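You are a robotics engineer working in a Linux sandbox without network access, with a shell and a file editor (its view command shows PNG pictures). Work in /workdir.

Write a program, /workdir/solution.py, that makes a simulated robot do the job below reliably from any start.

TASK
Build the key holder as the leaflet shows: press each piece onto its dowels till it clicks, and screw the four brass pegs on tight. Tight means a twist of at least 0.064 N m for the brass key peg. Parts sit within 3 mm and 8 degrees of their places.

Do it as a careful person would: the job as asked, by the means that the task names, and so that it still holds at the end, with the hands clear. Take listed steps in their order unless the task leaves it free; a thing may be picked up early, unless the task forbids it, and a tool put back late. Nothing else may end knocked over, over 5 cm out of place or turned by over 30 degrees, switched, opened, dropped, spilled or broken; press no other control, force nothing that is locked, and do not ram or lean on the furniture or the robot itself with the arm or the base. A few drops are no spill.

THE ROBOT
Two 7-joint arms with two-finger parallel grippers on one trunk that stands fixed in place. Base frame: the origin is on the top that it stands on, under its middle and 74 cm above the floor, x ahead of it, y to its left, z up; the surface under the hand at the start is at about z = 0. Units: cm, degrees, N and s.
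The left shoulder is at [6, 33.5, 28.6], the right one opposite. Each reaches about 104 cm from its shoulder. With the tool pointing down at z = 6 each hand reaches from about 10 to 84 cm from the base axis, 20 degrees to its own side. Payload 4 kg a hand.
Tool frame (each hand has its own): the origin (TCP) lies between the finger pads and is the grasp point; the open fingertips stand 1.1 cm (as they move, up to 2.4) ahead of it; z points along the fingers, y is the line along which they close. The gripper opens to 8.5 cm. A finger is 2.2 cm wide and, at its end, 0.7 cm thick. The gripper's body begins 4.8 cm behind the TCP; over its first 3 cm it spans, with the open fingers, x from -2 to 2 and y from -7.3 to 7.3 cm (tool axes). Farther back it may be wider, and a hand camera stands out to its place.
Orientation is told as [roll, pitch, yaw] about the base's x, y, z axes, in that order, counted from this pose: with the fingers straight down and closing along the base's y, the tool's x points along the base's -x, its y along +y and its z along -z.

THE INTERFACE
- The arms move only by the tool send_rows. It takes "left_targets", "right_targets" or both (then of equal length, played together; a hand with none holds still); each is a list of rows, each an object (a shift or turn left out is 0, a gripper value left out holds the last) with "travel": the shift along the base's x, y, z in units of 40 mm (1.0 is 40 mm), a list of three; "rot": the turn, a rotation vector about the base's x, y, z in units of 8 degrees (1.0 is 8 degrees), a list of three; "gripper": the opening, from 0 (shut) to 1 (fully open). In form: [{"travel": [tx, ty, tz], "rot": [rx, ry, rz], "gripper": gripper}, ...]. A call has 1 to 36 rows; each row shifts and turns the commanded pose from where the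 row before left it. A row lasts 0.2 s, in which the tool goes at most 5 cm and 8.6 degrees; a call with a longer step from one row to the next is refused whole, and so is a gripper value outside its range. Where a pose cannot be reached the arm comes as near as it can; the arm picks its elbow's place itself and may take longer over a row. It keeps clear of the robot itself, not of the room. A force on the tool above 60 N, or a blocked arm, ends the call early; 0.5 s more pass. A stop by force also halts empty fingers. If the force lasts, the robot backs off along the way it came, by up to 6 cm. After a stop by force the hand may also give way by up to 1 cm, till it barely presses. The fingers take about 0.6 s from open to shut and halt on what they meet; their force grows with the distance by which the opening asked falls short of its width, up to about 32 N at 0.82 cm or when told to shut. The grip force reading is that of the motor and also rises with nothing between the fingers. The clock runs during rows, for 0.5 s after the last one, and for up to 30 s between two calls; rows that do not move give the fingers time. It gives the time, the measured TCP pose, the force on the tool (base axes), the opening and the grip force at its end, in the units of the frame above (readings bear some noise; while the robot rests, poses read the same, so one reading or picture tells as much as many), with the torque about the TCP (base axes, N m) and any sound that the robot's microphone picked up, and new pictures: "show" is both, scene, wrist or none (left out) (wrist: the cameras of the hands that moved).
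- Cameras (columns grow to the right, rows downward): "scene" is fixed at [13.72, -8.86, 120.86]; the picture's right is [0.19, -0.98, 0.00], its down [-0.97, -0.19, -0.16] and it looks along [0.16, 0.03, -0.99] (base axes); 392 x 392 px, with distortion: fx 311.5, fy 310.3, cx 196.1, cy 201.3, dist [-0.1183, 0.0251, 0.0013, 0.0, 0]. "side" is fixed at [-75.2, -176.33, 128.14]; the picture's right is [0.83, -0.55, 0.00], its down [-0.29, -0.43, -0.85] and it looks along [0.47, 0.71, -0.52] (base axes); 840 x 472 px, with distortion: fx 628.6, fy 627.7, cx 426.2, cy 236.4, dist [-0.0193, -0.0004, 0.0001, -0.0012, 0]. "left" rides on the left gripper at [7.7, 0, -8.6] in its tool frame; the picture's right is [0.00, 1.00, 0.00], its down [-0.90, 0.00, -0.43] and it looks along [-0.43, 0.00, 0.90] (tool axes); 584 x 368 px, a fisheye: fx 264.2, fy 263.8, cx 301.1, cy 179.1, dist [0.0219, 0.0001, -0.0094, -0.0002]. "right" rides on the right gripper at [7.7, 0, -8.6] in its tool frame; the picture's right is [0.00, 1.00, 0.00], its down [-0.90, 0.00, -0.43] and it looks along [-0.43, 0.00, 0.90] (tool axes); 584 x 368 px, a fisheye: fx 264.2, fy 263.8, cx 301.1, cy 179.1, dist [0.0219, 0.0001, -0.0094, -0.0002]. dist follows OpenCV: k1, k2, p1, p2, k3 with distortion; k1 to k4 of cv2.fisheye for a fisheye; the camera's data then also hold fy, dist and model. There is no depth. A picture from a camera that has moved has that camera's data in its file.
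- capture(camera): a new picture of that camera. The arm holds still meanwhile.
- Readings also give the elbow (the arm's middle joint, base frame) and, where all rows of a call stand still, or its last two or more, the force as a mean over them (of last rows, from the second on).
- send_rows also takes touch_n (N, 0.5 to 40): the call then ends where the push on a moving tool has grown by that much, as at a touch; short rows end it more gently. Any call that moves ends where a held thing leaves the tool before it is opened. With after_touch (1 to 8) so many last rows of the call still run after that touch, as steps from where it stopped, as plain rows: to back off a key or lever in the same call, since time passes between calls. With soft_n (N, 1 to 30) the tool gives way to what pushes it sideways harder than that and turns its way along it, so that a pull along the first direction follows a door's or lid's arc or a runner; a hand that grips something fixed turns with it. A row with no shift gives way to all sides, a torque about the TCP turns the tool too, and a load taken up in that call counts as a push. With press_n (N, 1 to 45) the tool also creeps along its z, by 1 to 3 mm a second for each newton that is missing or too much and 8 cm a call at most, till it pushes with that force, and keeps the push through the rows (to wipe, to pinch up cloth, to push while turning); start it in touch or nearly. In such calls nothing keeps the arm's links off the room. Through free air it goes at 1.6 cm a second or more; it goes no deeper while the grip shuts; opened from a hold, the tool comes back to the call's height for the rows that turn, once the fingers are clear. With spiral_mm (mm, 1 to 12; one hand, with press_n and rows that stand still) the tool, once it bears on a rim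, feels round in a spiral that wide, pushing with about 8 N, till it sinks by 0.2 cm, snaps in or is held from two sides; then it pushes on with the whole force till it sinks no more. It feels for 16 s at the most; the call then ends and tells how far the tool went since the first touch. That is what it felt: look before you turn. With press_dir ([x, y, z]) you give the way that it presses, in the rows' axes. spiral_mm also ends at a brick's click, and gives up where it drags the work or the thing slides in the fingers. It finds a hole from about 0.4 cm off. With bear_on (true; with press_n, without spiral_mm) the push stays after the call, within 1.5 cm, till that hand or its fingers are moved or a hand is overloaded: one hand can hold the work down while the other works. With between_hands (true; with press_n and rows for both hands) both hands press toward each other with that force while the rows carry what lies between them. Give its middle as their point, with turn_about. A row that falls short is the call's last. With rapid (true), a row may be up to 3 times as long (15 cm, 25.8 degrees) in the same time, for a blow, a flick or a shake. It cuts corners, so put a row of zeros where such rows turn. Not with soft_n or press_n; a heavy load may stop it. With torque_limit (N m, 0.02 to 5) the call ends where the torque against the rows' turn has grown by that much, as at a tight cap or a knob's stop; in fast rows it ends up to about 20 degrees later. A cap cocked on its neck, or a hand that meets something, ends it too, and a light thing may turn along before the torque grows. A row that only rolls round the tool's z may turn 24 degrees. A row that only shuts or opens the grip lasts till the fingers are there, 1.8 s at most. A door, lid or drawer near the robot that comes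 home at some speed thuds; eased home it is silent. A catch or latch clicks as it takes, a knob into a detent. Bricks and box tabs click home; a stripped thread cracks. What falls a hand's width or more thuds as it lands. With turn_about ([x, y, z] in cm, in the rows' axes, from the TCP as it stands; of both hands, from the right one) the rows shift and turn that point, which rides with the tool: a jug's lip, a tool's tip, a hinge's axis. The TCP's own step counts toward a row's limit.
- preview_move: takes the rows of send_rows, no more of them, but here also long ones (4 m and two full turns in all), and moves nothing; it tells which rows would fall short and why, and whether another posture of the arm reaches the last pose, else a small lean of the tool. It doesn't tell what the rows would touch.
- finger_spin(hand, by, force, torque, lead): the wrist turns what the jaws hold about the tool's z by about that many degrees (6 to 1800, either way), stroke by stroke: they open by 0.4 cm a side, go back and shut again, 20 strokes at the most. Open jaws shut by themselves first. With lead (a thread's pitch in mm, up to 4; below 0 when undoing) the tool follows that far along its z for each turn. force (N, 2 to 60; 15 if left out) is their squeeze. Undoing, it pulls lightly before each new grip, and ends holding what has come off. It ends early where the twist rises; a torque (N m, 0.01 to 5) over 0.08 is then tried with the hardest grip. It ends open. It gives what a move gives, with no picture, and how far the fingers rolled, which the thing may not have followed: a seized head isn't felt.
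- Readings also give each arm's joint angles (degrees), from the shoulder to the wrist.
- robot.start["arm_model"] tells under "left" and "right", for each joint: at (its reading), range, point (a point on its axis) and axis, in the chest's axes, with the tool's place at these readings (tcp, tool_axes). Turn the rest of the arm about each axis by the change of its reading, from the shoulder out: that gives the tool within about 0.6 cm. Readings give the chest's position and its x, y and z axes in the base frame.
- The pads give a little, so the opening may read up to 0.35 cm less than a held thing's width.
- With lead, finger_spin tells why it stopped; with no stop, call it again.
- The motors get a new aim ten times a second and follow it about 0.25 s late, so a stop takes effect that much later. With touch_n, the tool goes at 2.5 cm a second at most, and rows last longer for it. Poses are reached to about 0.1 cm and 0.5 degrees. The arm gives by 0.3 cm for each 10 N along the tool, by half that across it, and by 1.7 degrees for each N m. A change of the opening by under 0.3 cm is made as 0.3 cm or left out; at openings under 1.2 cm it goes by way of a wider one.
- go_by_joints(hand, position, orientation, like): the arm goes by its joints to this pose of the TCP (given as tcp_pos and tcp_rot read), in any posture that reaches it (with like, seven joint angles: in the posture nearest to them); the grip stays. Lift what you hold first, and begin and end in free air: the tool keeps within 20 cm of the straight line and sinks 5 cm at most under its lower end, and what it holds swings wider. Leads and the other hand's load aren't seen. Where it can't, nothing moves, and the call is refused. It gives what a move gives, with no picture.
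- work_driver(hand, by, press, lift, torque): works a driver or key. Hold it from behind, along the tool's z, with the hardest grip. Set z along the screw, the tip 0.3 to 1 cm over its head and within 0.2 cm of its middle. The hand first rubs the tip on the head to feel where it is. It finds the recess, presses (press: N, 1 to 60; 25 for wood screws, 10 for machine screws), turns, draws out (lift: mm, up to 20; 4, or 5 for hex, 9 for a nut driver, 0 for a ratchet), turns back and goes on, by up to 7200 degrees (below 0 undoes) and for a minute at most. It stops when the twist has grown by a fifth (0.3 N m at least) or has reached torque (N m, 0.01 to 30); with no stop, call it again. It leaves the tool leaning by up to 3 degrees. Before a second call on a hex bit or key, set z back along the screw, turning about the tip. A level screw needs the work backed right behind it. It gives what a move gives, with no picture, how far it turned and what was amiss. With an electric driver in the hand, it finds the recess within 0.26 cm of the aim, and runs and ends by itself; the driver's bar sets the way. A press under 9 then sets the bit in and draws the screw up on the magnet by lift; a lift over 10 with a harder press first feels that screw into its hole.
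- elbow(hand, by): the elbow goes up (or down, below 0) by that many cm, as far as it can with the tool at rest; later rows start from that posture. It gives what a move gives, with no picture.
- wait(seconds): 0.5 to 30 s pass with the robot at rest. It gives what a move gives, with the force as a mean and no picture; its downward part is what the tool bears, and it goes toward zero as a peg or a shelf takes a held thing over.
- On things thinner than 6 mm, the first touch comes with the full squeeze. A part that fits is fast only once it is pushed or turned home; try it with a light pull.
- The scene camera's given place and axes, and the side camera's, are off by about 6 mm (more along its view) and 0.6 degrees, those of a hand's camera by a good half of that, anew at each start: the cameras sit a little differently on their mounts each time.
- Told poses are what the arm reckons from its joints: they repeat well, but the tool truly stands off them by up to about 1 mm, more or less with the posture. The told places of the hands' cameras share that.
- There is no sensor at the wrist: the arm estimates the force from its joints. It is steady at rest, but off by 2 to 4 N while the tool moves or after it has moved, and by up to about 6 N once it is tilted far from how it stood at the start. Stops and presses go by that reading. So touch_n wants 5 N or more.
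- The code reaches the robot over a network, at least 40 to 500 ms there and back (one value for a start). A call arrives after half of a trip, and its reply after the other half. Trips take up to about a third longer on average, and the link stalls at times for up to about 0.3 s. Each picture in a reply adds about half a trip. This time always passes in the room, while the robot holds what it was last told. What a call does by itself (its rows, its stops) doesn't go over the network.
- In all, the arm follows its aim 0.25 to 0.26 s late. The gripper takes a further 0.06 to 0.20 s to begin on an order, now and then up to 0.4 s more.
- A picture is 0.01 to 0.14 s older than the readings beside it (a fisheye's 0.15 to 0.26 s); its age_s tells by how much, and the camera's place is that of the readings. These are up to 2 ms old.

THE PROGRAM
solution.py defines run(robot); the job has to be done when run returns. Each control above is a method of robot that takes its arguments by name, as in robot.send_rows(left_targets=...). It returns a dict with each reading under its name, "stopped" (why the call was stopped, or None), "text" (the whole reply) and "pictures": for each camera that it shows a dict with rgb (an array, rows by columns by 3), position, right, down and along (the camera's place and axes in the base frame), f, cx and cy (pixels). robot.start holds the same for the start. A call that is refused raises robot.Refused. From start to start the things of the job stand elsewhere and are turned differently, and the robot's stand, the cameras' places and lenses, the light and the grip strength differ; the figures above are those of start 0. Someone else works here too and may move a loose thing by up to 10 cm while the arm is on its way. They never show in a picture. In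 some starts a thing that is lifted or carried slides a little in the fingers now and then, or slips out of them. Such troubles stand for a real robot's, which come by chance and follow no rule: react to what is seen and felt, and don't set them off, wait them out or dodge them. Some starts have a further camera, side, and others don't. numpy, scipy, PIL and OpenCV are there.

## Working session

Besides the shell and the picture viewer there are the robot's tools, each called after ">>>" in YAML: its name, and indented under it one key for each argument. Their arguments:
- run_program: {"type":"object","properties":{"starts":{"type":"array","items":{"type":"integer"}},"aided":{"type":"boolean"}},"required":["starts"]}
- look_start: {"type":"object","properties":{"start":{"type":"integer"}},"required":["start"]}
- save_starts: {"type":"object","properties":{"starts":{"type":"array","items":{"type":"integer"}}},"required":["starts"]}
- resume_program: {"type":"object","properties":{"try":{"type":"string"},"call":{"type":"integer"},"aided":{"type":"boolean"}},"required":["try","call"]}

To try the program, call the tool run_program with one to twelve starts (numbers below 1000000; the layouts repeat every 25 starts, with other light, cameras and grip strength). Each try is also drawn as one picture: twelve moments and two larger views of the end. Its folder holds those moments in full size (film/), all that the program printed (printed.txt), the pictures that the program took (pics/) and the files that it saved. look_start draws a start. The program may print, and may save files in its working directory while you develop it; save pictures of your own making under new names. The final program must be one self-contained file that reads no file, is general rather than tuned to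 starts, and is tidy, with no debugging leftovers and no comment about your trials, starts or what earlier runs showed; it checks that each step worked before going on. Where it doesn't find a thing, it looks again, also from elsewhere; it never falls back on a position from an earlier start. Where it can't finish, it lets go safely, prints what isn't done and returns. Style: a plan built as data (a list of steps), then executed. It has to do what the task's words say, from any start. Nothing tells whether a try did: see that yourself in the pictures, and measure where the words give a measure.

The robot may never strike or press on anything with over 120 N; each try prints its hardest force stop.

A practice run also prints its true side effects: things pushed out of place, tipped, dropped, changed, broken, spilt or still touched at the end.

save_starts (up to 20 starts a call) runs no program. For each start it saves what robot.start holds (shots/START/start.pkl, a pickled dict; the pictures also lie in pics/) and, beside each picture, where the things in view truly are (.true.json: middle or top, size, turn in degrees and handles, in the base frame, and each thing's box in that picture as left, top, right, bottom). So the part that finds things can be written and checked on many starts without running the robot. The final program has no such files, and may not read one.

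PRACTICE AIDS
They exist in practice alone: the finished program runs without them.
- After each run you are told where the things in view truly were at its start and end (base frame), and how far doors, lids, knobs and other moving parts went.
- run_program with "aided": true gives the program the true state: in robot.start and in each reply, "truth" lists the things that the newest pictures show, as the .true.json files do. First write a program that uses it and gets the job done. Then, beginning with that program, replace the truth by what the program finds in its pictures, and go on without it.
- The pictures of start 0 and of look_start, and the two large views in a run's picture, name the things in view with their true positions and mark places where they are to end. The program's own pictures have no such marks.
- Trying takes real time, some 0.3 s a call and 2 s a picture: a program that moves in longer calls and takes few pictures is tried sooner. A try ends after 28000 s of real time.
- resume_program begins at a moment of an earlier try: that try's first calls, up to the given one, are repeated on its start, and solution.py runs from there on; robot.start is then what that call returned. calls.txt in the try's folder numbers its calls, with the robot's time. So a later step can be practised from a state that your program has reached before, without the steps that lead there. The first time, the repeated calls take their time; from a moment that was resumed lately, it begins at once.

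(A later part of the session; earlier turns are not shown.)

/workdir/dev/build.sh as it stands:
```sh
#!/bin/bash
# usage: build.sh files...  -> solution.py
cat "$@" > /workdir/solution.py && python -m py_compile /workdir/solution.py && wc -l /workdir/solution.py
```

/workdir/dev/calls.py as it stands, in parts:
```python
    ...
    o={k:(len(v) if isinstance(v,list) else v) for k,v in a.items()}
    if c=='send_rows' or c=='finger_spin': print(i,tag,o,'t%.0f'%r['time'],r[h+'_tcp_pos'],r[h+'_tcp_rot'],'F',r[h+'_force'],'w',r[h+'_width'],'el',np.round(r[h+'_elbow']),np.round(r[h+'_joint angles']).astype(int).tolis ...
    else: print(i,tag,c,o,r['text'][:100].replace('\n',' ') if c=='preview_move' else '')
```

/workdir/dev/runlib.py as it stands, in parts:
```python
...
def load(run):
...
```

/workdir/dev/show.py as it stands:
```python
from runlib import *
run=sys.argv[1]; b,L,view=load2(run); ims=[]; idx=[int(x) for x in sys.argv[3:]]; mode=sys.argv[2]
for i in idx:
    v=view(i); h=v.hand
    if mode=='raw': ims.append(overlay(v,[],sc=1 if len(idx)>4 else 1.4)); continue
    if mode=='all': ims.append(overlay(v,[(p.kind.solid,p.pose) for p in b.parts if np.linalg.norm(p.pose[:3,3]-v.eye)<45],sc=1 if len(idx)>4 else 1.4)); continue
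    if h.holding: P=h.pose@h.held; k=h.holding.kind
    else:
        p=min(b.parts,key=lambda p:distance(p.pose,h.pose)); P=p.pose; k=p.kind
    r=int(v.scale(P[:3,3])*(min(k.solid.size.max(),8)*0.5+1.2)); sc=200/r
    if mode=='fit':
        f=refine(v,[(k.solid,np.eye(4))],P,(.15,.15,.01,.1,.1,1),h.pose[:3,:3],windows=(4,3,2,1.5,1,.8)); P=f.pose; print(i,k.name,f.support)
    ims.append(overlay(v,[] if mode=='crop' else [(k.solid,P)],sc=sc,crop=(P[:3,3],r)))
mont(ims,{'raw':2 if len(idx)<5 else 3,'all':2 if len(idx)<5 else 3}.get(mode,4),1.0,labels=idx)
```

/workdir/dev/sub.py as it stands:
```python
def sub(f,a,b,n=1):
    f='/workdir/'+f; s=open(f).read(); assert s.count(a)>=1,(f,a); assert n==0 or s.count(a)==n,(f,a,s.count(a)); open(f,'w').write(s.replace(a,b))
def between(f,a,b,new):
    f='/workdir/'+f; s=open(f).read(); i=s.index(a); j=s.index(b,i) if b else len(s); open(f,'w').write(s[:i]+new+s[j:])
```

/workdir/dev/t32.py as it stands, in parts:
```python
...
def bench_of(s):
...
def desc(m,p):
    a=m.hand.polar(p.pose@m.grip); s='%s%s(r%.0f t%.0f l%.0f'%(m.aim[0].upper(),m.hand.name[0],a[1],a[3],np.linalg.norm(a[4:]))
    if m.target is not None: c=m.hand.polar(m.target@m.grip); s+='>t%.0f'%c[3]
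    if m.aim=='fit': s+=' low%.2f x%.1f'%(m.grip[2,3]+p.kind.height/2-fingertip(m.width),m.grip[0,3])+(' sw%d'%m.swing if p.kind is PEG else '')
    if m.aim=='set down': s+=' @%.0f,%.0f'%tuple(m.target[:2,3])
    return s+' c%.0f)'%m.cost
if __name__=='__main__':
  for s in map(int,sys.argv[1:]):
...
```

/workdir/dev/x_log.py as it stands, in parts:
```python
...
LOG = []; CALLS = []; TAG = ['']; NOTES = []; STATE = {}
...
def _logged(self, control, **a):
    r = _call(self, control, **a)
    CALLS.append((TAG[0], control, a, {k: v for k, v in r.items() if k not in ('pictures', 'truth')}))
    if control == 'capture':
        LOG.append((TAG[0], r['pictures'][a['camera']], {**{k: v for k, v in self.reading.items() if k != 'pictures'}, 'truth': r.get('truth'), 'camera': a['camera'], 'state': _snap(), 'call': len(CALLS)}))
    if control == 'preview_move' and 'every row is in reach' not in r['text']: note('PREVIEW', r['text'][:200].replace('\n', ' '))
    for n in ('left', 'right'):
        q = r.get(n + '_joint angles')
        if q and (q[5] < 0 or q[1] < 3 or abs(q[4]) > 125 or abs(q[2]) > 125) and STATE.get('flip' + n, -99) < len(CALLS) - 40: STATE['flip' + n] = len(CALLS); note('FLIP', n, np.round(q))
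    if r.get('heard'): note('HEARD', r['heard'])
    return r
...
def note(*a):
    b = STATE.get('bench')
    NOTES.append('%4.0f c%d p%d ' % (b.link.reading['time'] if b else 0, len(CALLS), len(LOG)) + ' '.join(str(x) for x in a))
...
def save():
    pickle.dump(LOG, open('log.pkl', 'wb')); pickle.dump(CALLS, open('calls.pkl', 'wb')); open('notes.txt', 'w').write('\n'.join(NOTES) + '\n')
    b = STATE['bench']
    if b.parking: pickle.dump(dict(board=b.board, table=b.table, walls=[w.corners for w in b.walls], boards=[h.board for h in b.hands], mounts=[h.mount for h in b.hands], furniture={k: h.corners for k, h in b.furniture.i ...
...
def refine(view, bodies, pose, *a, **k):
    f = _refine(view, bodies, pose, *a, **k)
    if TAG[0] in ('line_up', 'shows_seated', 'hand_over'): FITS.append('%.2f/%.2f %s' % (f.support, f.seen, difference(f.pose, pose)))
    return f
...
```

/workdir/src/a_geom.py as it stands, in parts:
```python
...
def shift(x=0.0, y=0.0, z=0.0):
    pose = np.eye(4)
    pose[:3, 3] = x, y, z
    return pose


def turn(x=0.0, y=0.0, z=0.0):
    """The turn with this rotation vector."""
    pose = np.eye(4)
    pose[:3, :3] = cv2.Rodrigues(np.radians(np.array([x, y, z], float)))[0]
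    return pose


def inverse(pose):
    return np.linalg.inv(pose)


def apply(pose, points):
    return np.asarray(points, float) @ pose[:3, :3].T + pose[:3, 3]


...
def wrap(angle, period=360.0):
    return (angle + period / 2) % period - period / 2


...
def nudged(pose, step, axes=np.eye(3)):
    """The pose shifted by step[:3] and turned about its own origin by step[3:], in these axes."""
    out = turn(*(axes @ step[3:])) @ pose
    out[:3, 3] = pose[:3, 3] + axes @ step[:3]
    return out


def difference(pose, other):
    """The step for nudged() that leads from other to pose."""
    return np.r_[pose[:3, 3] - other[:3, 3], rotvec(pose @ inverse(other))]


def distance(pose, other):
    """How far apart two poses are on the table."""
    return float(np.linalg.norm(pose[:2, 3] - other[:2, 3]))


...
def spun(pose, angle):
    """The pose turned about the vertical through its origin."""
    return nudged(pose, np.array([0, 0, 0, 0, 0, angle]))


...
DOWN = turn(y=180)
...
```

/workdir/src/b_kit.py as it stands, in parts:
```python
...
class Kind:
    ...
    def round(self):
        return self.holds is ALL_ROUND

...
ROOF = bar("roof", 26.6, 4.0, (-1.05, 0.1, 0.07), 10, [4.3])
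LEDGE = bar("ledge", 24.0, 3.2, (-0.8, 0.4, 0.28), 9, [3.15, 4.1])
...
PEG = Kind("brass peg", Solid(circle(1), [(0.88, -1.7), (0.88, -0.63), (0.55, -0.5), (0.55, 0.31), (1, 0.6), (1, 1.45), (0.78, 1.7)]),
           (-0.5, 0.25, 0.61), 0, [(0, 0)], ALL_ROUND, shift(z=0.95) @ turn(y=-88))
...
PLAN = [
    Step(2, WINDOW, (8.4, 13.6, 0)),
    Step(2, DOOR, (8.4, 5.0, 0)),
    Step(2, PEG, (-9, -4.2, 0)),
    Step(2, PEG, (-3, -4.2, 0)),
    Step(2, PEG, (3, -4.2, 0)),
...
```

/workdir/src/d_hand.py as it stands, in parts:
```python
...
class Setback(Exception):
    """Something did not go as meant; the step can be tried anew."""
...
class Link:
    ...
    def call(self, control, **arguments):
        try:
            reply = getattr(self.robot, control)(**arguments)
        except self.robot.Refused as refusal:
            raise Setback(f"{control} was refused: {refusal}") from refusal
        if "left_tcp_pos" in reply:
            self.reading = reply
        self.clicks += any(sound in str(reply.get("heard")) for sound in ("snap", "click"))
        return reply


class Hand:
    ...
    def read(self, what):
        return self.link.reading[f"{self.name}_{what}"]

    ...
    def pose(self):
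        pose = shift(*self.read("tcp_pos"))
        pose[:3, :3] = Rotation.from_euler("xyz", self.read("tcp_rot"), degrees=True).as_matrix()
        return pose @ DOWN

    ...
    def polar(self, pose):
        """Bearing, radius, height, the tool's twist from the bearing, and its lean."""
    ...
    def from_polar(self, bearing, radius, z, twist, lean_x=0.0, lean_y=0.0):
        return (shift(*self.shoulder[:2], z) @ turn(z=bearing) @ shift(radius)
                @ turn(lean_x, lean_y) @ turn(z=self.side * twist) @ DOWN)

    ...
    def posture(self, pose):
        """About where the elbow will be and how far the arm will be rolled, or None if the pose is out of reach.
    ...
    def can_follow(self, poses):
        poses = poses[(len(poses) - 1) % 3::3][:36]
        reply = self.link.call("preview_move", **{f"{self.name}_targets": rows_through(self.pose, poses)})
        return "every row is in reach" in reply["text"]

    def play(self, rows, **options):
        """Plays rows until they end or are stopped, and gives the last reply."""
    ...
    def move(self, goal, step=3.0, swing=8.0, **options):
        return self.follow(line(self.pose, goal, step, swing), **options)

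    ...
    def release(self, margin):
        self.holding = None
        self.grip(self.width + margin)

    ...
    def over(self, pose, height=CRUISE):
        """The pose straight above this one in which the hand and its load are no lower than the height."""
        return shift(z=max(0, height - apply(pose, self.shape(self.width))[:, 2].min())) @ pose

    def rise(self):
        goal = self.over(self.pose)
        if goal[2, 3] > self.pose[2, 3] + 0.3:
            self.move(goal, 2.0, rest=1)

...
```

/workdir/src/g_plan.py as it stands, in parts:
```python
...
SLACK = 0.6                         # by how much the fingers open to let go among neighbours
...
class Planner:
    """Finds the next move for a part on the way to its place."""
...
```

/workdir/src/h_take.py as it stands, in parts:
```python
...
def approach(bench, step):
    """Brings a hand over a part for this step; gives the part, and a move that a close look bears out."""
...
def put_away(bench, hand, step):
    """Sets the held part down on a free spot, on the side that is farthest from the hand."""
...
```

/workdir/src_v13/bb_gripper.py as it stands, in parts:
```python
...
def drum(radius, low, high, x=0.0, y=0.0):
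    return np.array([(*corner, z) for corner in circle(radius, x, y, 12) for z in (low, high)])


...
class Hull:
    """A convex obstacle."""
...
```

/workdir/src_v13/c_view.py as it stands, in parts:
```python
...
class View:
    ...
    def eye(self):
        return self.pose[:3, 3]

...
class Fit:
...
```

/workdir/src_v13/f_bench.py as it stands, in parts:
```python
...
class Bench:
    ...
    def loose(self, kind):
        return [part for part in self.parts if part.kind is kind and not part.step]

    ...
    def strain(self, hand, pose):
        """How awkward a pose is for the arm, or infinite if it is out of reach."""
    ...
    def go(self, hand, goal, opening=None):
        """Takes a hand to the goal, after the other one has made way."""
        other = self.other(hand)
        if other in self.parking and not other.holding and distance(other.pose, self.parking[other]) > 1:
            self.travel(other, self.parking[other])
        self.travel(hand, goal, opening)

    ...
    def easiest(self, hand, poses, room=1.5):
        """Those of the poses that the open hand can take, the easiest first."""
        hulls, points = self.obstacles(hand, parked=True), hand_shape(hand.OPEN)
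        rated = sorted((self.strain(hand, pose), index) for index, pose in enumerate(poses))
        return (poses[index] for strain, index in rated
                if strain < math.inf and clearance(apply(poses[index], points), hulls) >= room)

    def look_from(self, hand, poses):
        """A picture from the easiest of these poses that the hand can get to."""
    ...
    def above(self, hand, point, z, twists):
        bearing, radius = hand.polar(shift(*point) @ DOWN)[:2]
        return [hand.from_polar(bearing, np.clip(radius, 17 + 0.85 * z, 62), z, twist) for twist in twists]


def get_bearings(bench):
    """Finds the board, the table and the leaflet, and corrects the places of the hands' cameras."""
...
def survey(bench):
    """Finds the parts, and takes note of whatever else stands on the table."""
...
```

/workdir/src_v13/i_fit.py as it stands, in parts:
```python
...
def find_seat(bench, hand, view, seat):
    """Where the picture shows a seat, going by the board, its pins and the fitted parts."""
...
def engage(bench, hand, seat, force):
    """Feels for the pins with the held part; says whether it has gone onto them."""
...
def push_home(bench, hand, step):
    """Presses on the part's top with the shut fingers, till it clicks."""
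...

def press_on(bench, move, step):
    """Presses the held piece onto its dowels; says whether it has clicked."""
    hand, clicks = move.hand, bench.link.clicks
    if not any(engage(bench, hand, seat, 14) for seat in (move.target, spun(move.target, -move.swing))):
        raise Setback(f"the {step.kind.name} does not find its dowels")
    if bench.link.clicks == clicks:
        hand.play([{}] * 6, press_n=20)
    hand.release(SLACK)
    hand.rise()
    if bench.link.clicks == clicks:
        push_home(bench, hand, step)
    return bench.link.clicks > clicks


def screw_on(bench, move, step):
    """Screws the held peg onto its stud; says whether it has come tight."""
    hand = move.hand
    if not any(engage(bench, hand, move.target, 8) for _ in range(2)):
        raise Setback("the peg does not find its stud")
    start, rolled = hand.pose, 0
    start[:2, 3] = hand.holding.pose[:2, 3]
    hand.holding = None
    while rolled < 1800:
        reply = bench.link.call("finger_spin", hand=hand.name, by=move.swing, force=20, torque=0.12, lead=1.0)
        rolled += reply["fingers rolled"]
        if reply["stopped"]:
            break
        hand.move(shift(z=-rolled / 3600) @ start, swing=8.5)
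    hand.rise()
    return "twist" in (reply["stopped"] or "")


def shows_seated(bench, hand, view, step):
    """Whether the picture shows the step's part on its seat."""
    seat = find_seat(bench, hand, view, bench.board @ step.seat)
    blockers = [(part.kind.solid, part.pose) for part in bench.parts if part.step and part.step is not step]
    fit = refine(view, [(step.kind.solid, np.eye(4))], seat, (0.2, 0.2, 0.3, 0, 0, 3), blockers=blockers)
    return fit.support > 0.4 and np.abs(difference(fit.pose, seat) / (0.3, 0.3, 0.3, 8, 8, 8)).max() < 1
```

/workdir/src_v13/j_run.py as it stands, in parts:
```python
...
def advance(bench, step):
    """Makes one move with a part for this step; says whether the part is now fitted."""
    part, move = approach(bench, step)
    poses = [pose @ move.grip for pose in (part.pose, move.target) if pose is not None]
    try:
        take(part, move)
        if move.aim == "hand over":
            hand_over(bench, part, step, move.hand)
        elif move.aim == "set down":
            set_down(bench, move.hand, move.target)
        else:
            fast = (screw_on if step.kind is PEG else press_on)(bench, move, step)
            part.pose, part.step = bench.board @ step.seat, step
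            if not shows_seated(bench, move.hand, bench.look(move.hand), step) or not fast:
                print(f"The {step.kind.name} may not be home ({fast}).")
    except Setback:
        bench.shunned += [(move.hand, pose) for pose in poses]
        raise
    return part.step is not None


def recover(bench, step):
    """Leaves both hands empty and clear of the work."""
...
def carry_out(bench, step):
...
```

```bash
cd /workdir/dev; python - <<'EOF'
from sub import *
between('src/i_fit.py','def press_on','def shows_seated','''def resists_pull(move, part):
    """Grips the part again and pulls lightly. If it comes away, the hand keeps it."""
    take(part, replace(move, opening=move.width + SLACK))
    if not move.hand.move(shift(z=1.5) @ move.hand.pose, 0.2, touch_n=8)["stopped"]:
        return False
    move.hand.release(SLACK)
    move.hand.rise()
    return True


def press_on(bench, move, step):
    """Presses the held piece onto its dowels till it clicks."""
    hand, part, clicks = move.hand, move.hand.holding, bench.link.clicks
    if not any(engage(bench, hand, seat, 14) for seat in (move.target, spun(move.target, -move.swing))):
        raise Setback(f"the {step.kind.name} does not find its dowels")
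    if bench.link.clicks == clicks:
        hand.play([{}] * 6, press_n=20)
    part.pose[2, 3] = move.target[2, 3]
    hand.release(SLACK)
    hand.rise()
    if bench.link.clicks == clicks:
        push_home(bench, hand, step)
    if bench.link.clicks == clicks and not resists_pull(move, part):
        raise Setback(f"the {step.kind.name} does not click home")


def screw_on(bench, move, step):
    """Screws the held peg onto its stud till it is tight."""
    hand, part = move.hand, move.hand.holding
    if not any(engage(bench, hand, move.target, 8) for _ in range(2)):
        raise Setback("the peg does not find its stud")
    start, rolled = hand.pose, 0
    start[:2, 3] = part.pose[:2, 3]
    hand.holding = None
    while rolled < 1800:
        reply = bench.link.call("finger_spin", hand=hand.name, by=move.swing, force=20, torque=0.12, lead=1.0)
        rolled += reply["fingers rolled"]
        if reply["stopped"]:
            break
        hand.move(shift(z=-min(rolled, 1080) / 3600) @ start, swing=8.5)
    hand.rise()
    if "twist" not in (reply["stopped"] or ""):
        part.fallen = True
        raise Setback("the peg does not come tight")


''')
between('src/i_fit.py','def shows_seated',None,'''def shows_seated(bench, hand, view, step):
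    """Whether the picture shows the step's part on its seat."""
    seat = find_seat(bench, hand, view, bench.board @ step.seat)
    blockers = [(part.kind.solid, part.pose) for part in bench.parts if part.step and part.step is not step]
    fit = refine(view, [(step.kind.solid, np.eye(4))], seat, (0.2, 0.2, 0, 0, 0, 3), blockers=blockers)
    return fit.support > 0.4 and np.abs(difference(fit.pose, seat) / (0.3, 0.3, 0.3, 8, 8, 8)).max() < 1
''')
sub('src/j_run.py','''            fast = (screw_on if step.kind is PEG else press_on)(bench, move, step)
''','''            (screw_on if step.kind is PEG else press_on)(bench, move, step)
''')
sub('src/j_run.py',''' or not fast:
                print(f"The {step.kind.name} may not be home ({fast}).")''',''':
                print(f"The {step.kind.name} may not be home.")''')
EOF
cat > dry.py <<'EOF'
from t32 import *
import t32, runlib, lib
G=lib.__dict__
class Sim:
    def __init__(s,b):
        s.b=b; s.t=0; s.bad=0; b.link.reading=dict(b.link.reading); b.link.call=s.call; s.tw={}
    def put(s,h,P):
        r=s.b.link.reading; r[h.name+'_tcp_pos']=P[:3,3].tolist(); r[h.name+'_tcp_rot']=Rotation.from_matrix((P@inverse(DOWN))[:3,:3]).as_euler('xyz',degrees=True).tolist()
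        q=list(r[h.name+'_joint angles']); tw=h.polar(P)[3]; q[6]=q[6]+wrap(180-tw-q[6]); r[h.name+'_joint angles']=q
        po=h.posture(P)
        if po is None: s.bad+=1
        else: r[h.name+'_elbow']=po[0].tolist()
    def call(s,c,**a):
        if c=='preview_move': return {'text':'every row is in reach'}
        if c=='finger_spin': return {'fingers rolled':1080,'stopped':'twist'}
        h=[h for h in s.b.hands if h.name+'_targets' in a][0]; st=None
        for row in a[h.name+'_targets']:
            s.t+=0.2
            if 'travel' in row: s.put(h,nudged(h.pose,np.r_[np.array(row['travel'])*4,np.array(row['rot'])*8]))
            if 'gripper' in row: s.b.link.reading[h.name+'_width']=row['gripper']*8.5
        if a.get('touch_n')==5: st='touch'
        if 'press_n' in a: s.b.link.clicks+=1
        return {'stopped':st}
def close_on(hand,part,grip,width):
    hand.link.reading[hand.name+'_width']=width; hand.holding=part; hand.held=inverse(grip)
OUT=[]
_take=G['take']
def take(part,move): OUT.append(desc(move,part)); _take(part,move)
G.update(close_on=close_on,take=take,sight=lambda *a:True,line_up=lambda b,h,seat:seat@inverse(h.held),shows_seated=lambda *a:True,refit=lambda v,p,a:Fit(p.pose,1,1,None),upside_down=lambda *a:False,
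         print=lambda *a:OUT.append('\n     !!'+' '.join(a)))
Bench.look=lambda s,h=None:None
def prepare(s):
    b=bench_of(s); sim=Sim(b); middle=apply(b.board,(0,6,0))
    for hand in b.hands:
        places = [hand.from_polar(hand.side * bearing, 30, 15, 180) for bearing in range(-20, 101, 10)]
        b.parking[hand] = min(places, key=lambda pose: 4 * b.strain(hand, pose) - min(48, distance(pose, shift(*middle))))
        hand.board=b.board; q=list(hand.read('joint angles')); q[6]=0; b.link.reading[hand.name+'_joint angles']=q; sim.put(hand,b.parking[hand])
    return b,sim
if __name__=='__main__':
  for s in map(int,sys.argv[1:]):
    b,sim=prepare(s); t0=time.time(); n=0
    for step in PLAN:
        OUT.clear(); sim.bad=0
        try: carry_out(b,step)
        except Impasse as e: OUT.append('IMPASSE'); p=b.loose(step.kind)[0]; p.pose=b.board@step.seat; p.step=step
        n+=len(OUT)
        if any('!!' in o for o in OUT) or len(OUT)>3 or sim.bad>2: print('  ',s,step.kind.name,'bad',sim.bad,' '.join(OUT)[:420],flush=True)
    print('layout',s,'moves',n,'rows time %.0f'%sim.t,'cpu %.0f'%(time.time()-t0),flush=True)
EOF
(OMP_NUM_THREADS=1 python dry.py 0 1 2 3 4 5 6 7 8 9 10 11 12 > /tmp/d1.txt 2>&1 &  OMP_NUM_THREADS=1 python dry.py 13 14 15 16 17 18 19 20 21 22 23 24 > /tmp/d2.txt 2>&1; wait); cat /tmp/d1.txt /tmp/d2.txt | cut -c1-330 | head -90
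```

```text
Traceback (most recent call last):
  File "/workdir/dev/dry.py", line 41, in <module>
    b,sim=prepare(s); t0=time.time(); n=0
          ~~~~~~~^^^
  File "/workdir/dev/dry.py", line 33, in prepare
    b=bench_of(s); sim=Sim(b); middle=apply(b.board,(0,6,0))
  File "/workdir/dev/t32.py", line 7, in bench_of
    note_surroundings(b,V); b.table=(np.array([-67,-34]),np.array([67,52]))
    ~~~~~~~~~~~~~~~~~^^^^^
  File "/workdir/src/f_bench.py", line 166, in note_surroundings
    (left, front), (right, back) = bench.table = find_table(views, bench.board)
                                                 ~~~~~~~~~~^^^^^^^^^^^^^^^^^^^^
  File "/workdir/src/e_room.py", line 81, in find_table
    pixels = view.project(world)
             ^^^^^^^^^^^^
AttributeError: 'NoneType' object has no attribute 'project'
Traceback (most recent call last):
  File "/workdir/dev/dry.py", line 41, in <module>
    b,sim=prepare(s); t0=time.time(); n=0
          ~~~~~~~^^^
  File "/workdir/dev/dry.py", line 33, in prepare
    b=bench_of(s); sim=Sim(b); middle=apply(b.board,(0,6,0))
  File "/workdir/dev/t32.py", line 7, in bench_of
    note_surroundings(b,V); b.table=(np.array([-67,-34]),np.array([67,52]))
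    ~~~~~~~~~~~~~~~~~^^^^^
  File "/workdir/src/f_bench.py", line 166, in note_surroundings
    (left, front), (right, back) = bench.table = find_table(views, bench.board)
                                                 ~~~~~~~~~~^^^^^^^^^^^^^^^^^^^^
  File "/workdir/src/e_room.py", line 81, in find_table
    pixels = view.project(world)
             ^^^^^^^^^^^^
AttributeError: 'NoneType' object has no attribute 'project'
```

```bash
cd /workdir/dev; sed -i 's/^Bench.look=lambda s,h=None:None$//; s/b=bench_of(s); sim=Sim(b);/b=bench_of(s); b.look=lambda h=None:None; sim=Sim(b);/' dry.py
(OMP_NUM_THREADS=1 python dry.py 0 1 2 3 4 5 6 7 8 9 10 11 12 > /tmp/d1.txt 2>&1 &  OMP_NUM_THREADS=1 python dry.py 13 14 15 16 17 18 19 20 21 22 23 24 > /tmp/d2.txt 2>&1; wait); cat /tmp/d1.txt /tmp/d2.txt | cut -c1-330 | head -90
```

```text
Still running in the background as job /tmp/bash_jobs.1000/1b966e7e9e9b (pid 4374).
```

```bash
cd /workdir/dev; cat > e_drop.py <<'EOF'


def _truth_of(reply, kind, near):
    c = [t for t in reply.get('truth') or [] if t['name'].split()[-1] == kind.name.split()[-1]]
    return min(c, key=lambda t: math.dist(t['centre'][:2], near[:2])) if c else None
def run(robot):
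    bench = Bench(robot)
    try:
        get_bearings(bench); survey(bench)
        rng = np.random.default_rng(int(abs(robot.start['left_tcp_pos'][0]) * 100))
        steps = [s for s in PLAN if s.kind not in (PEG, ROOF, LEDGE)]
        for n, step in enumerate(steps):
            try:
                bench.shunned.clear()
                part, move = approach(bench, step); take(part, move); hand = move.hand; hand.rise()
                pl = Planner(bench, part, step)
                onboard = rng.random() < 0.35
                spots = [apply(bench.board, (rng.uniform(-10, 10), rng.uniform(-3, 14), 0))[:2] for _ in range(6)] if onboard else [s for _, s in pl.spots[:10]]
                lean = rng.choice([0, 40, 62]) if onboard else rng.choice([62, 62, 75])
                poses = [hand.over(shift(*s, 0) @ turn(z=yaw) @ DOWN @ turn(y=lean), 4.5 if onboard else 3.0) for s in spots for yaw in range(0, 360, 30)]
                for pose in islice(bench.easiest(hand, poses, 1.0), 5):
                    with suppress(NoWay):
                        bench.go(hand, pose); break
                else: note('no way'); put_away(bench, hand, step); continue
                at = part.pose[:3, 3].copy(); hand.holding = None
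                d = pose[:3, 2] * (1, 1, 0) * 0.5
                hand.play([{'gripper': 1.0, 'travel': (d * 0.3).tolist(), 'rot': (pose[:3, 1] * 0.5).tolist()}, {'travel': [0, 0, 0.1]}, {}, {}])
                hand.move(shift(z=6) @ hand.pose)
                bench.parts.remove(part)
                TAG[0] = 'far ' + step.kind.name
                v = bench.look_from(hand, bench.above(hand, at + (*rng.uniform(-6, 6, 2), 0), 22, (90, 180, 270)))
                t = _truth_of(LOG[-1][2], step.kind, at); note('dropped', step.kind.name, 'board' if onboard else '', lean, t and (t['centre'], t.get('tilt')), 'from', at)
                if t:
                    TAG[0] = 'near ' + step.kind.name
                    bench.look_from(hand, bench.above(hand, np.array(t['centre']), 9, (rng.uniform(80, 160), rng.uniform(200, 280))))
                    bench.look_from(hand, [shift(*t['centre'][:2], 9) @ turn(z=yaw) @ DOWN @ turn(y=-22) for yaw in range(0, 360, 45)])
                    bench.furniture['f%d' % n] = Hull(drum(step.kind.solid.size.max() / 2, 0, 3, *t['centre'][:2]))
                TAG[0] = ''
            except Setback as e:
                print(e); recover(bench, step)
    finally:
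        for k in [k for k in bench.furniture if str(k).startswith('f')]: del bench.furniture[k]
        save()
EOF
cd /workdir; dev/build.sh src/[a-y]*.py dev/x_log.py dev/e_drop.py; cat /tmp/d1.txt /tmp/d2.txt | cut -c1-330 | head -70
```

```text
1955 /workdir/solution.py
   0 brass peg bad 6 Sr(r19 t178 l20>t246 @25,-61 c8) Fr(r34 t169 l0>t113 low1.90 x-0.0 sw120 c-1)
   0 brass peg bad 4 Sr(r33 t221 l20>t246 @28,-61 c8) Fr(r36 t168 l0>t125 low1.90 x-0.0 sw120 c-1)
   0 brass peg bad 8 Sr(r30 t144 l20>t241 @28,-61 c6) Fr(r36 t163 l0>t120 low1.90 x-0.0 sw120 c-2)
   0 pot bad 0 Sl(r18 t189 l22>t185 @38,50 c2) 
     !!Trying again, as the left hand finds no free way. Fl(r36 t152 l0>t138 low0.65 x0.0 c-2)
   0 shelf bad 0 Hl(r51 t253 l0 c-1) 
     !!Trying again, as the hands cannot meet. Hr(r64 t264 l0 c-1) 
     !!Trying again, as the hands cannot meet. Hl(r38 t256 l0 c-1) 
     !!Trying again, as the hands cannot meet. Hr(r63 t89 l0 c-1) 
     !!Trying again, as the hands cannot meet. Hl(r37 t85 l0 c-1) 
     !!Trying again, as the hands cannot meet. Hr(r64 t264 l0 c2) 
     !!Trying again, as the hands cannot meet. Hl(r38 t256 l0 
layout 0 moves 52 rows time 823 cpu 78
   1 brass peg bad 3 Sr(r18 t156 l20>t239 @55,-38 c7) Fr(r50 t177 l0>t116 low1.90 x-0.0 sw120 c-1)
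   1 brass peg bad 6 Sr(r40 t146 l0>t206 @43,-47 c-2) Sr(r39 t206 l0>t114 @43,-47 c-2) Sr(r39 t293 l20>t244 @52,-44 c7) Fr(r48 t182 l0>t119 low1.90 x-0.0 sw120 c-2)
   1 shelf bad 0 Hr(r64 t227 l0 c-0) 
     !!Trying again, as the hands cannot meet. Hl(r68 t236 l0 c-1) 
     !!Trying again, as the hands cannot meet. Hl(r39 t192 l0 c2) 
     !!Trying again, as the hands cannot meet. Hr(r66 t61 l0 c1) 
     !!Trying again, as the hands cannot meet. Hl(r64 t61 l0 c1) 
     !!Trying again, as the hands cannot meet. Hr(r69 t237 l0 c1) 
     !!Trying again, as the hands cannot meet. Hl(r68 t236 l0 c2)
layout 1 moves 53 rows time 809 cpu 119
   2 brass peg bad 7 Sr(r20 t187 l20>t242 @40,-50 c7) Fr(r38 t179 l0>t116 low1.90 x-0.0 sw120 c-1)
   2 shelf bad 0 Hr(r71 t315 l0 c10) 
     !!Trying again, as the hands cannot meet. Hl(r68 t236 l0 c-1) 
     !!Trying again, as the hands cannot meet. Hl(r39 t192 l0 c2) 
     !!Trying again, as the hands cannot meet. Hr(r66 t61 l0 c1) 
     !!Trying again, as the hands cannot meet. Hl(r64 t61 l0 c1) 
     !!Trying again, as the hands cannot meet. Hr(r69 t237 l0 c1) 
     !!Trying again, as the hands cannot meet. Hl(r68 t236 l0 c2)
layout 2 moves 51 rows time 774 cpu 108
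   3 brass peg bad 9 Sr(r39 t205 l20>t239 @40,-48 c7) Fr(r37 t176 l0>t117 low1.90 x-0.0 sw120 c-0)
   3 brass peg bad 5 Sr(r31 t148 l20>t244 @43,-30 c7) Fr(r38 t181 l0>t115 low1.90 x-0.0 sw120 c-1)
   3 brass peg bad 3 Sr(r23 t140 l20>t250 @37,-42 c7) Fr(r33 t187 l0>t112 low1.90 x-0.0 sw120 c-1)
   3 brass peg bad 0 Sr(r41 t149 l0>t183 @43,-36 c-2) 
     !!Trying again, as the brass peg is not to be made out. 
     !!Trying again, as the brass peg is not to be made out. 
     !!Trying again, as the brass peg is not to be made out. 
     !!Trying again, as the brass peg is not to be made out. 
     !!Trying again, as the brass peg is not to be made out. 
     !!Trying again, as the brass peg is not to be made out. 
     !!Trying 
   13 brass peg bad 0 Sl(r48 t210 l0>t145 @42,-21 c5) Sl(r55 t240 l0>t148 @48,-21 c4) Sr(r23 t128 l12>t189 @44,-39 c0) Sr(r37 t288 l20>t250 @38,-48 c8) Fr(r36 t172 l0>t123 low1.90 x0.0 sw120 c0)
   13 brass peg bad 8 Sr(r43 t102 l20>t242 @38,-48 c8) Fr(r36 t179 l0>t119 low1.90 x-0.0 sw120 c-0)
   13 brass peg bad 0 
     !!Trying again, as the brass peg is not to be made out. 
     !!Trying again, as the brass peg is not to be made out. 
     !!Trying again, as the brass peg is not to be made out. 
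     !!Trying again, as the brass peg is not to be made out. 
     !!Trying again, as the brass peg is not to be made out. 
     !!Trying again, as the brass peg is not to be made out. 
     !!Trying again, as the brass peg is not to
   13 ledge bad 0 Hl(r32 t106 l0 c-1) 
     !!Trying again, as the hands cannot meet. Hl(r40 t172 l0 c2) 
     !!Trying again, as the hands cannot meet. Hl(r40 t172 l0 c8) 
     !!Trying again, as the hands cannot meet. Hl(r40 t172 l0 c14) 
     !!Trying again, as the hands cannot meet. Sl(r37 t171 l0>t201 @42,39 c1) Hl(r39 t199 l0 c-1) 
     !!Trying again, as the hands cannot meet. Sl(r37 t171 l0>t201 @42,39 c1) Hl(r39 t199 l0 c2) 

   13 shelf bad 0 
     !!Trying again, as no hand can get at the shelf. 
     !!Trying again, as no hand can get at the shelf. 
     !!Trying again, as no hand can get at the shelf. 
     !!Trying again, as no hand can get at the shelf. 
     !!Trying again, as no hand can get at the shelf. 
     !!Trying again, as no hand can get at the shelf. 
     !!Trying again, as no hand can get at the shelf. 
     !!Trying again, as no hand ca
layout 13 moves 73 rows time 1061 cpu 670
```

```bash
kill -- -$(cat /tmp/bash_jobs.1000/1b966e7e9e9b/pid); sleep 1; echo killed
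```

```text
killed
```

>>> run_program:
  starts: [3,6]
  aided: true

```text
start 3: the program ran to its end; ended at 656 s after 317 calls; force stops 0; side effects: none; picture: runs/014_start3/film.png
truly, at the start (base frame, cm): miniature ledge middle [41.2, 27.5, 1.6], turned -1.0 degrees; miniature roof middle [35.5, -14.0, 2.0], turned -14.0 degrees; miniature shelf middle [19.3, 31.7, 0.7], turned -10.0 degrees; miniature stove middle [17.3, 53.1, 1.1], turned 150.0 degrees; miniature pot middle [28.7, 36.6, 1.0], turned -146.0 degrees; miniature mortar middle [52.2, 45.0, 1.1], turned 83.0 degrees; miniature pestle middle [39.1, 46.4, 0.9], turned 97.0 degrees; miniature door middle [18.3, 42.7, 0.8], turned 17.0 degrees; miniature window middle [30.3, -25.9, 0.8], turned 129.0 degrees; miniature water jar middle [53.6, -42.1, 1.0], turned -126.0 degrees; miniature cheese middle [11.4, -25.2, 0.9], turned 156.0 degrees; miniature sieve middle [14.2, -33.3, 0.8], turned 162.0 degrees; brass key peg middle [43.9, -29.2, 1.0], turned 160.0 degrees; brass key peg middle [28.1, -35.3, 1.0], turned -143.0 degrees; brass key peg middle [35.9, -33.4, 1.0], turned -147.0 degrees; brass key peg middle [47.6, -39.5, 1.0], turned 22.0 degrees
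truly, at the end (base frame, cm): 
om elsewhere: the left hand finds no free way.
t144 Looking from elsewhere: the left hand finds no free way.
t144 Looking from elsewhere: the left hand finds no free way.
t144 Looking from elsewhere: the left hand finds no free way.
t144 Looking from elsewhere: the left hand finds no free way.
t144 Looking from elsewhere: the left hand finds no free way.
t144 Looking from elsewhere: the left hand finds no free way.
t144 Looking from elsewhere: the left hand finds no free way.
t161 The window is not where it was.
t161 Looking from elsewhere: the left hand finds no free way.
t161 Looking from elsewhere: the left hand finds no free way.
t161 Looking from elsewhere: the left hand finds no free way.
t161 Looking from elsewhere: the left hand finds no free way.
t161 Looking from elsewhere: the left hand finds no free way.
t161 Looking from elsewhere: the left hand finds no free way.
t161 Looking from elsewhere: the left hand finds no free way.
t161 Looking from elsewhere: the left hand finds no free way.
t161 Looking from elsewhere: the left hand finds no free way.
t161 Looking from elsewhere: the left hand finds no free way.
t161 Looking from elsewhere: the left hand finds no free way.
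t161 Looking from elsewhere: the left hand finds no free way.
t161 Looking from elsewhere: the left hand finds no free way.
t161 Looking from elsewhere: the left hand finds no free way.
t161 Looking from elsewhere: the left hand finds no free way.
t264 The window is not where it was.
t264 Looking from elsewhere: the left hand finds no free way.
t264 Looking from elsewhere: the left hand finds no free way.
t264 Looking from elsewhere: the left hand finds no free way.
t264 Looking from elsewhere: the left hand finds no free way.
t264 Looking from elsewhere: the left hand finds no free way.
t264 Looking from elsewhere: the left hand finds no free way.
t264 Looking from elsewhere: the left hand finds no free way.
t264 Looking from elsewhere: the left hand finds no free way.
t264 Looking from elsewhere: the left hand finds no free way.
t264 Looking from elsewhere: the left hand finds no free way.
t264 Looking from elsewhere: the left hand finds no free way.
t264 Looking from elsewhere: the left hand finds no free way.
t264 Looking from elsewhere: the left hand finds no free way.
t264 Looking from elsewhere: the left hand finds no free way.
t264 Looking from elsewhere: the left hand finds no free way.
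t598 the shelf slipped out of the fingers
t654 the cheese slipped out of the fingers

start 6: the program ran to its end; ended at 385 s after 227 calls; force stops 0; side effects: none; picture: runs/014_start6/film.png
truly, at the start (base frame, cm): miniature ledge middle [35.5, 24.1, 1.6], turned -3.0 degrees; miniature roof middle [35.5, -14.0, 2.0], turned -13.0 degrees; miniature shelf middle [51.7, 44.1, 0.7], turned 95.0 degrees; miniature stove middle [23.8, 35.9, 1.1], turned 112.0 degrees; miniature pot middle [41.0, 28.6, 1.0], turned 10.0 degrees; miniature mortar middle [24.2, 46.7, 1.1], turned 131.0 degrees; miniature pestle middle [49.9, 54.0, 0.9], turned 107.0 degrees; miniature door middle [37.4, 38.7, 0.8], turned 137.0 degrees; miniature window middle [29.2, -27.1, 0.8], turned -3.0 degrees; miniature water jar middle [27.6, -40.4, 1.0], turned 169.0 degrees; miniature cheese middle [21.4, -46.5, 0.9], turned -106.0 degrees; miniature sieve middle [40.3, -32.2, 0.8], turned 142.0 degrees; brass key peg middle [46.9, -28.1, 1.0], turned -33.0 degrees; brass key peg middle [58.6, -30.6, 1.0], turned -166.0 degrees; brass key peg middle [45.3, -38.7, 1.0], turned -156.0 degrees; brass key peg middle [14.8, -26.0, 1.0], turned 118.0 degrees
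truly, at the end (base frame, cm): miniature ledge middle [35.5, 24.1, 1.6], turned -3.0 degrees; miniature roof middle [35.5, -14.0, 2.0], turned -13.0 degrees; miniature shelf middle [56.7, 70.8, 0.7], turned 47.0 degrees; miniature stove middle [37.3, 13.2, 3.1], turned 88.0 degrees; miniature pot middle [18.9, 60.7, 1.3], turned -24.0 degrees; miniature mortar middle [27.1, 70.0, 1.8], turned 84.0 degrees; miniature pestle middle [35.6, 47.6, 2.9], turned -179.0 degrees; miniature door middle [38.3, 55.9, 0.8], turned 180.0 degrees; miniature window middle [34.9, -2.9, 2.5], turned -79.0 degrees; miniature water jar middle [27.6, -40.4, 1.0], turned 169.0 degrees; miniature cheese middle [21.4, -46.5, 0.9], turned -106.0 degrees; miniature sieve middle [41.3, -54.7, 0.8], turned 29.0 degrees; brass key peg middle [46.9, -28.1, 1.0], turned -33.0 degrees; brass key peg middle [58.6, -30.6, 1.0], turned -166.0 degrees; brass key peg middle [45.3, -38.7, 1.0], turned -156.0 degrees; brass key peg middle [14.8, -26.0, 1.0], turned 118.0 degrees
t293 The mortar is not where it was.
t385 no hand can get at the water jar
t385 no hand can get at the cheese
```

```bash
cd /workdir/runs; grep -v "Looking from\|sight\|grip w" 014_start3/notes.txt | cut -c1-170 | head -40; echo; grep -v "Looking from\|sight\|grip w\|take" 014_start6/notes.txt | cut -c1-170
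```

```text
  38 c25 p9 board [25.46  6.03] -89.80765944928322 (array([-66., -34.]), array([68., 50.])) [array([ 0.12, -0.05, -1.12,  0.01, -0.27, -0.26]), array([-0.03,  0.17,  0.89
 116 c65 p20 survey 16 [0, 1, 2, 'leaflet', 'board', (8, 7)] ['bras 0.59']
 144 c68 p21 PRINT The window is not where it was.
 144 c68 p21 search window
 161 c74 p23 PRINT The window is not where it was.
 161 c74 p23 search window
 264 c117 p35 PRINT The window is not where it was.
 264 c117 p35 search window
 366 c160 p47 take window fit left at [ 30.25 -25.84   0.8 ] r64 t197 l0 w4.20 -> [39.09 -2.32  2.  ] t227 c-0.9
 384 c171 p48 dropped window  62 ([60.9, -24.8, 0.8], 0) from [ 57.15 -24.83   5.15]
 397 c178 p50 take door set down left at [18.33 42.6   0.8 ] r16 t247 l32 w4.20 -> [34.29 56.06  0.8 ] t158 c4.2
 421 c191 p51 dropped door  75 ([43.0, 51.2, 1.7], 167) from [43.31 55.06  7.2 ]
 438 c201 p54 take sieve set down left at [ 14.15 -33.28   0.8 ] r67 t275 l22 w3.80 -> [ 37.56 -21.93   0.8 ] t103 c6.7
 465 c214 p55 dropped sieve board 40 ([35.6, -5.8, 2.0], 0) from [37.14 -3.47  6.52]
 476 c223 p58 take pestle fit left at [38.92 45.91  0.9 ] r35 t169 l0 w1.50 -> [33.66  5.86  2.1 ] t225 c0.9
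 495 c234 p59 dropped pestle board 40 None from [31.38 -4.39  7.04]
 500 c237 p60 take pot set down left at [28.62 36.6   1.  ] r23 t204 l12 w2.60 -> [40.35 38.08  1.  ] t175 c0.2
 519 c248 p61 dropped pot  62 None from [31.41 45.65  5.11]
 522 c251 p62 take mortar fit left at [52.   44.96  1.1 ] r46 t157 l0 w3.80 -> [28.46  5.84  2.3 ] t49 c-0.1
 541 c262 p63 dropped mortar board 40 None from [36.16 -2.78  6.64]
 548 c265 p64 take stove set down left at [17.2  52.94  1.1 ] r23 t179 l12 w6.00 -> [28.27 62.04  1.1 ] t158 c0.2
 570 c276 p65 dropped stove board 62 None from [23.2   6.55  6.63]
 583 c281 p66 take shelf hand over right at [19.17 31.73  0.7 ] r66 t266 l0 w2.60 c1.5
 598 c291 p66 PRINT the shelf slipped out of the fingers
 606 c295 p67 take water jar fit right at [ 53.6  -42.01   1.  ] r48 t206 l0 w3.00 -> [37.35 10.87  2.2 ] t234 c-1.8
 625 c306 p68 dropped water jar  62 None from [ 43.62 -53.76   5.12]
 637 c309 p69 take cheese set down right at [ 11.31 -25.18   0.9 ] r10 t185 l32 w2.60 -> [ 37.66 -51.93   0.9 ] t159 c4.9
 654 c315 p69 PRINT the cheese slipped out of the fingers

  38 c25 p9 board [25.52  5.95] -90.14935332241049 (array([-68., -33.]), array([67., 54.])) [array([ 0.26, -0.05,  1.1 , -0.1 , -0.42, -0.21]), array([ 0.24, -0.33, -0.95
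 109 c61 p19 survey 16 [0, 1, 2, 'leaflet', 'board', (9, 7)] []
 155 c76 p21 dropped window board 0 ([34.9, -2.9, 2.5], 13) from [33.58 -2.53  5.35]
 185 c96 p25 dropped door  75 ([38.3, 55.9, 0.8], 0) from [38.6  50.62  7.2 ]
 222 c119 p29 dropped sieve  62 ([41.3, -54.7, 0.8], 0) from [ 41.37 -51.7    4.99]
 253 c141 p33 dropped pestle  75 ([35.6, 47.6, 2.9], 90) from [35.57 48.1   6.07]
 281 c160 p36 dropped pot  75 ([41.0, 28.6, 1.0], 0) from [15.94 64.95  5.72]
 293 c169 p39 PRINT The mortar is not where it was.
 293 c169 p39 search mortar
 324 c186 p42 dropped mortar  62 ([27.1, 70.0, 1.8], 90) from [25.56 65.82  5.38]
 350 c204 p45 dropped stove board 0 ([37.3, 13.2, 3.1], 180) from [30.48 13.34  6.25]
 381 c224 p49 dropped shelf  62 ([56.7, 70.8, 0.7], 90) from [56.66 64.2   7.19]
 385 c227 p50 PRINT no hand can get at the water jar
 385 c227 p50 PRINT no hand can get at the cheese
```

```bash
cd /workdir/dev; cat > t52.py <<'EOF'
from runlib import *
run=sys.argv[1]; C=pickle.load(open(f'../runs/{run}/calls.pkl','rb')); b,L,view=load(run)
for a in sys.argv[2:]:
  i,j=map(int,a.split('-'))
  for k in range(i-1,j):
    tag,c,args,r=C[k]
    if 'left_tcp_pos' not in r: print(k+1,tag,c,args.get('camera','')); continue
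    b.link.reading=r; h=b.hands['right_targets' in args or args.get('hand')=='right']; rows=args.get(h.name+'_targets',[])
    print(k+1,tag,c[:5],h.name[0],len(rows),{x:y for x,y in args.items() if 'targ' not in x and x!='hand'} or '','t%.1f'%r['time'],np.array(h.read('tcp_pos')).round(1),h.polar(h.pose).round().astype(int),'w',h.width,'F',h.read('gripper_force'),np.array(h.read('force')).round().astype(int),r.get('heard') or '',(r['stopped'] or '')[:60])
EOF
python t52.py 014_start3 64-68 286-291 313-315; python show.py 014_start3 all 20 22 34 46
```

```text
64 survey send_ l 1  t116.2 [ 21.  -23.   23.9] [-75  58  24 180   0   0] w 8.53 F 0.0 [ 0  0 -1]  
65 survey capture left
66  preview_move 
67  send_ l 29  t143.9 [ 30.3 -25.9   7.1] [-68  64   7 197   0   0] w 8.53 F 0.1 [-1  0  1]  
68 sight capture left
286 take send_ r 2  t590.7 [22.3 31.2  2.6] [ 76  66   3 266   0   0] w 4.81 F 0.0 [0 1 0]  
287 take send_ r 2  t591.7 [22.3 31.2  2.7] [ 76  66   3 265   0   0] w 4.84 F 0.1 [ 0 -1 -1]  
288 take send_ r 2  t593.0 [22.2 31.2  2.7] [ 76  66   3 266   0   0] w 2.61 F 22.5 [0 0 1]  
289  send_ r 5  t594.6 [22.2 31.2  9. ] [ 76  66   9 266   0   0] w 2.61 F 23.0 [ 0  1 -3]  
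290  preview_move 
291  send_ r 25  t597.8 [32.2 19.7 10.7] [ 64  59  11 188  29 -11] w 0.0 F 18.5 [1 2 0]  stopped in row 13 (right hand): the held thing left the tool
313  send_ r 5  t649.9 [ 11.7 -24.7   9.1] [ 55  10   9 185   3  32] w 2.55 F 22.9 [1 1 0]  
314  preview_move 
315  send_ r 17  t653.5 [37.7 14.8  7.9] [ 56  57   8 176   0   0] w 0.0 F 18.6 [ 1  0 -1]  stopped in row 16 (right hand): the held thing left the tool
```

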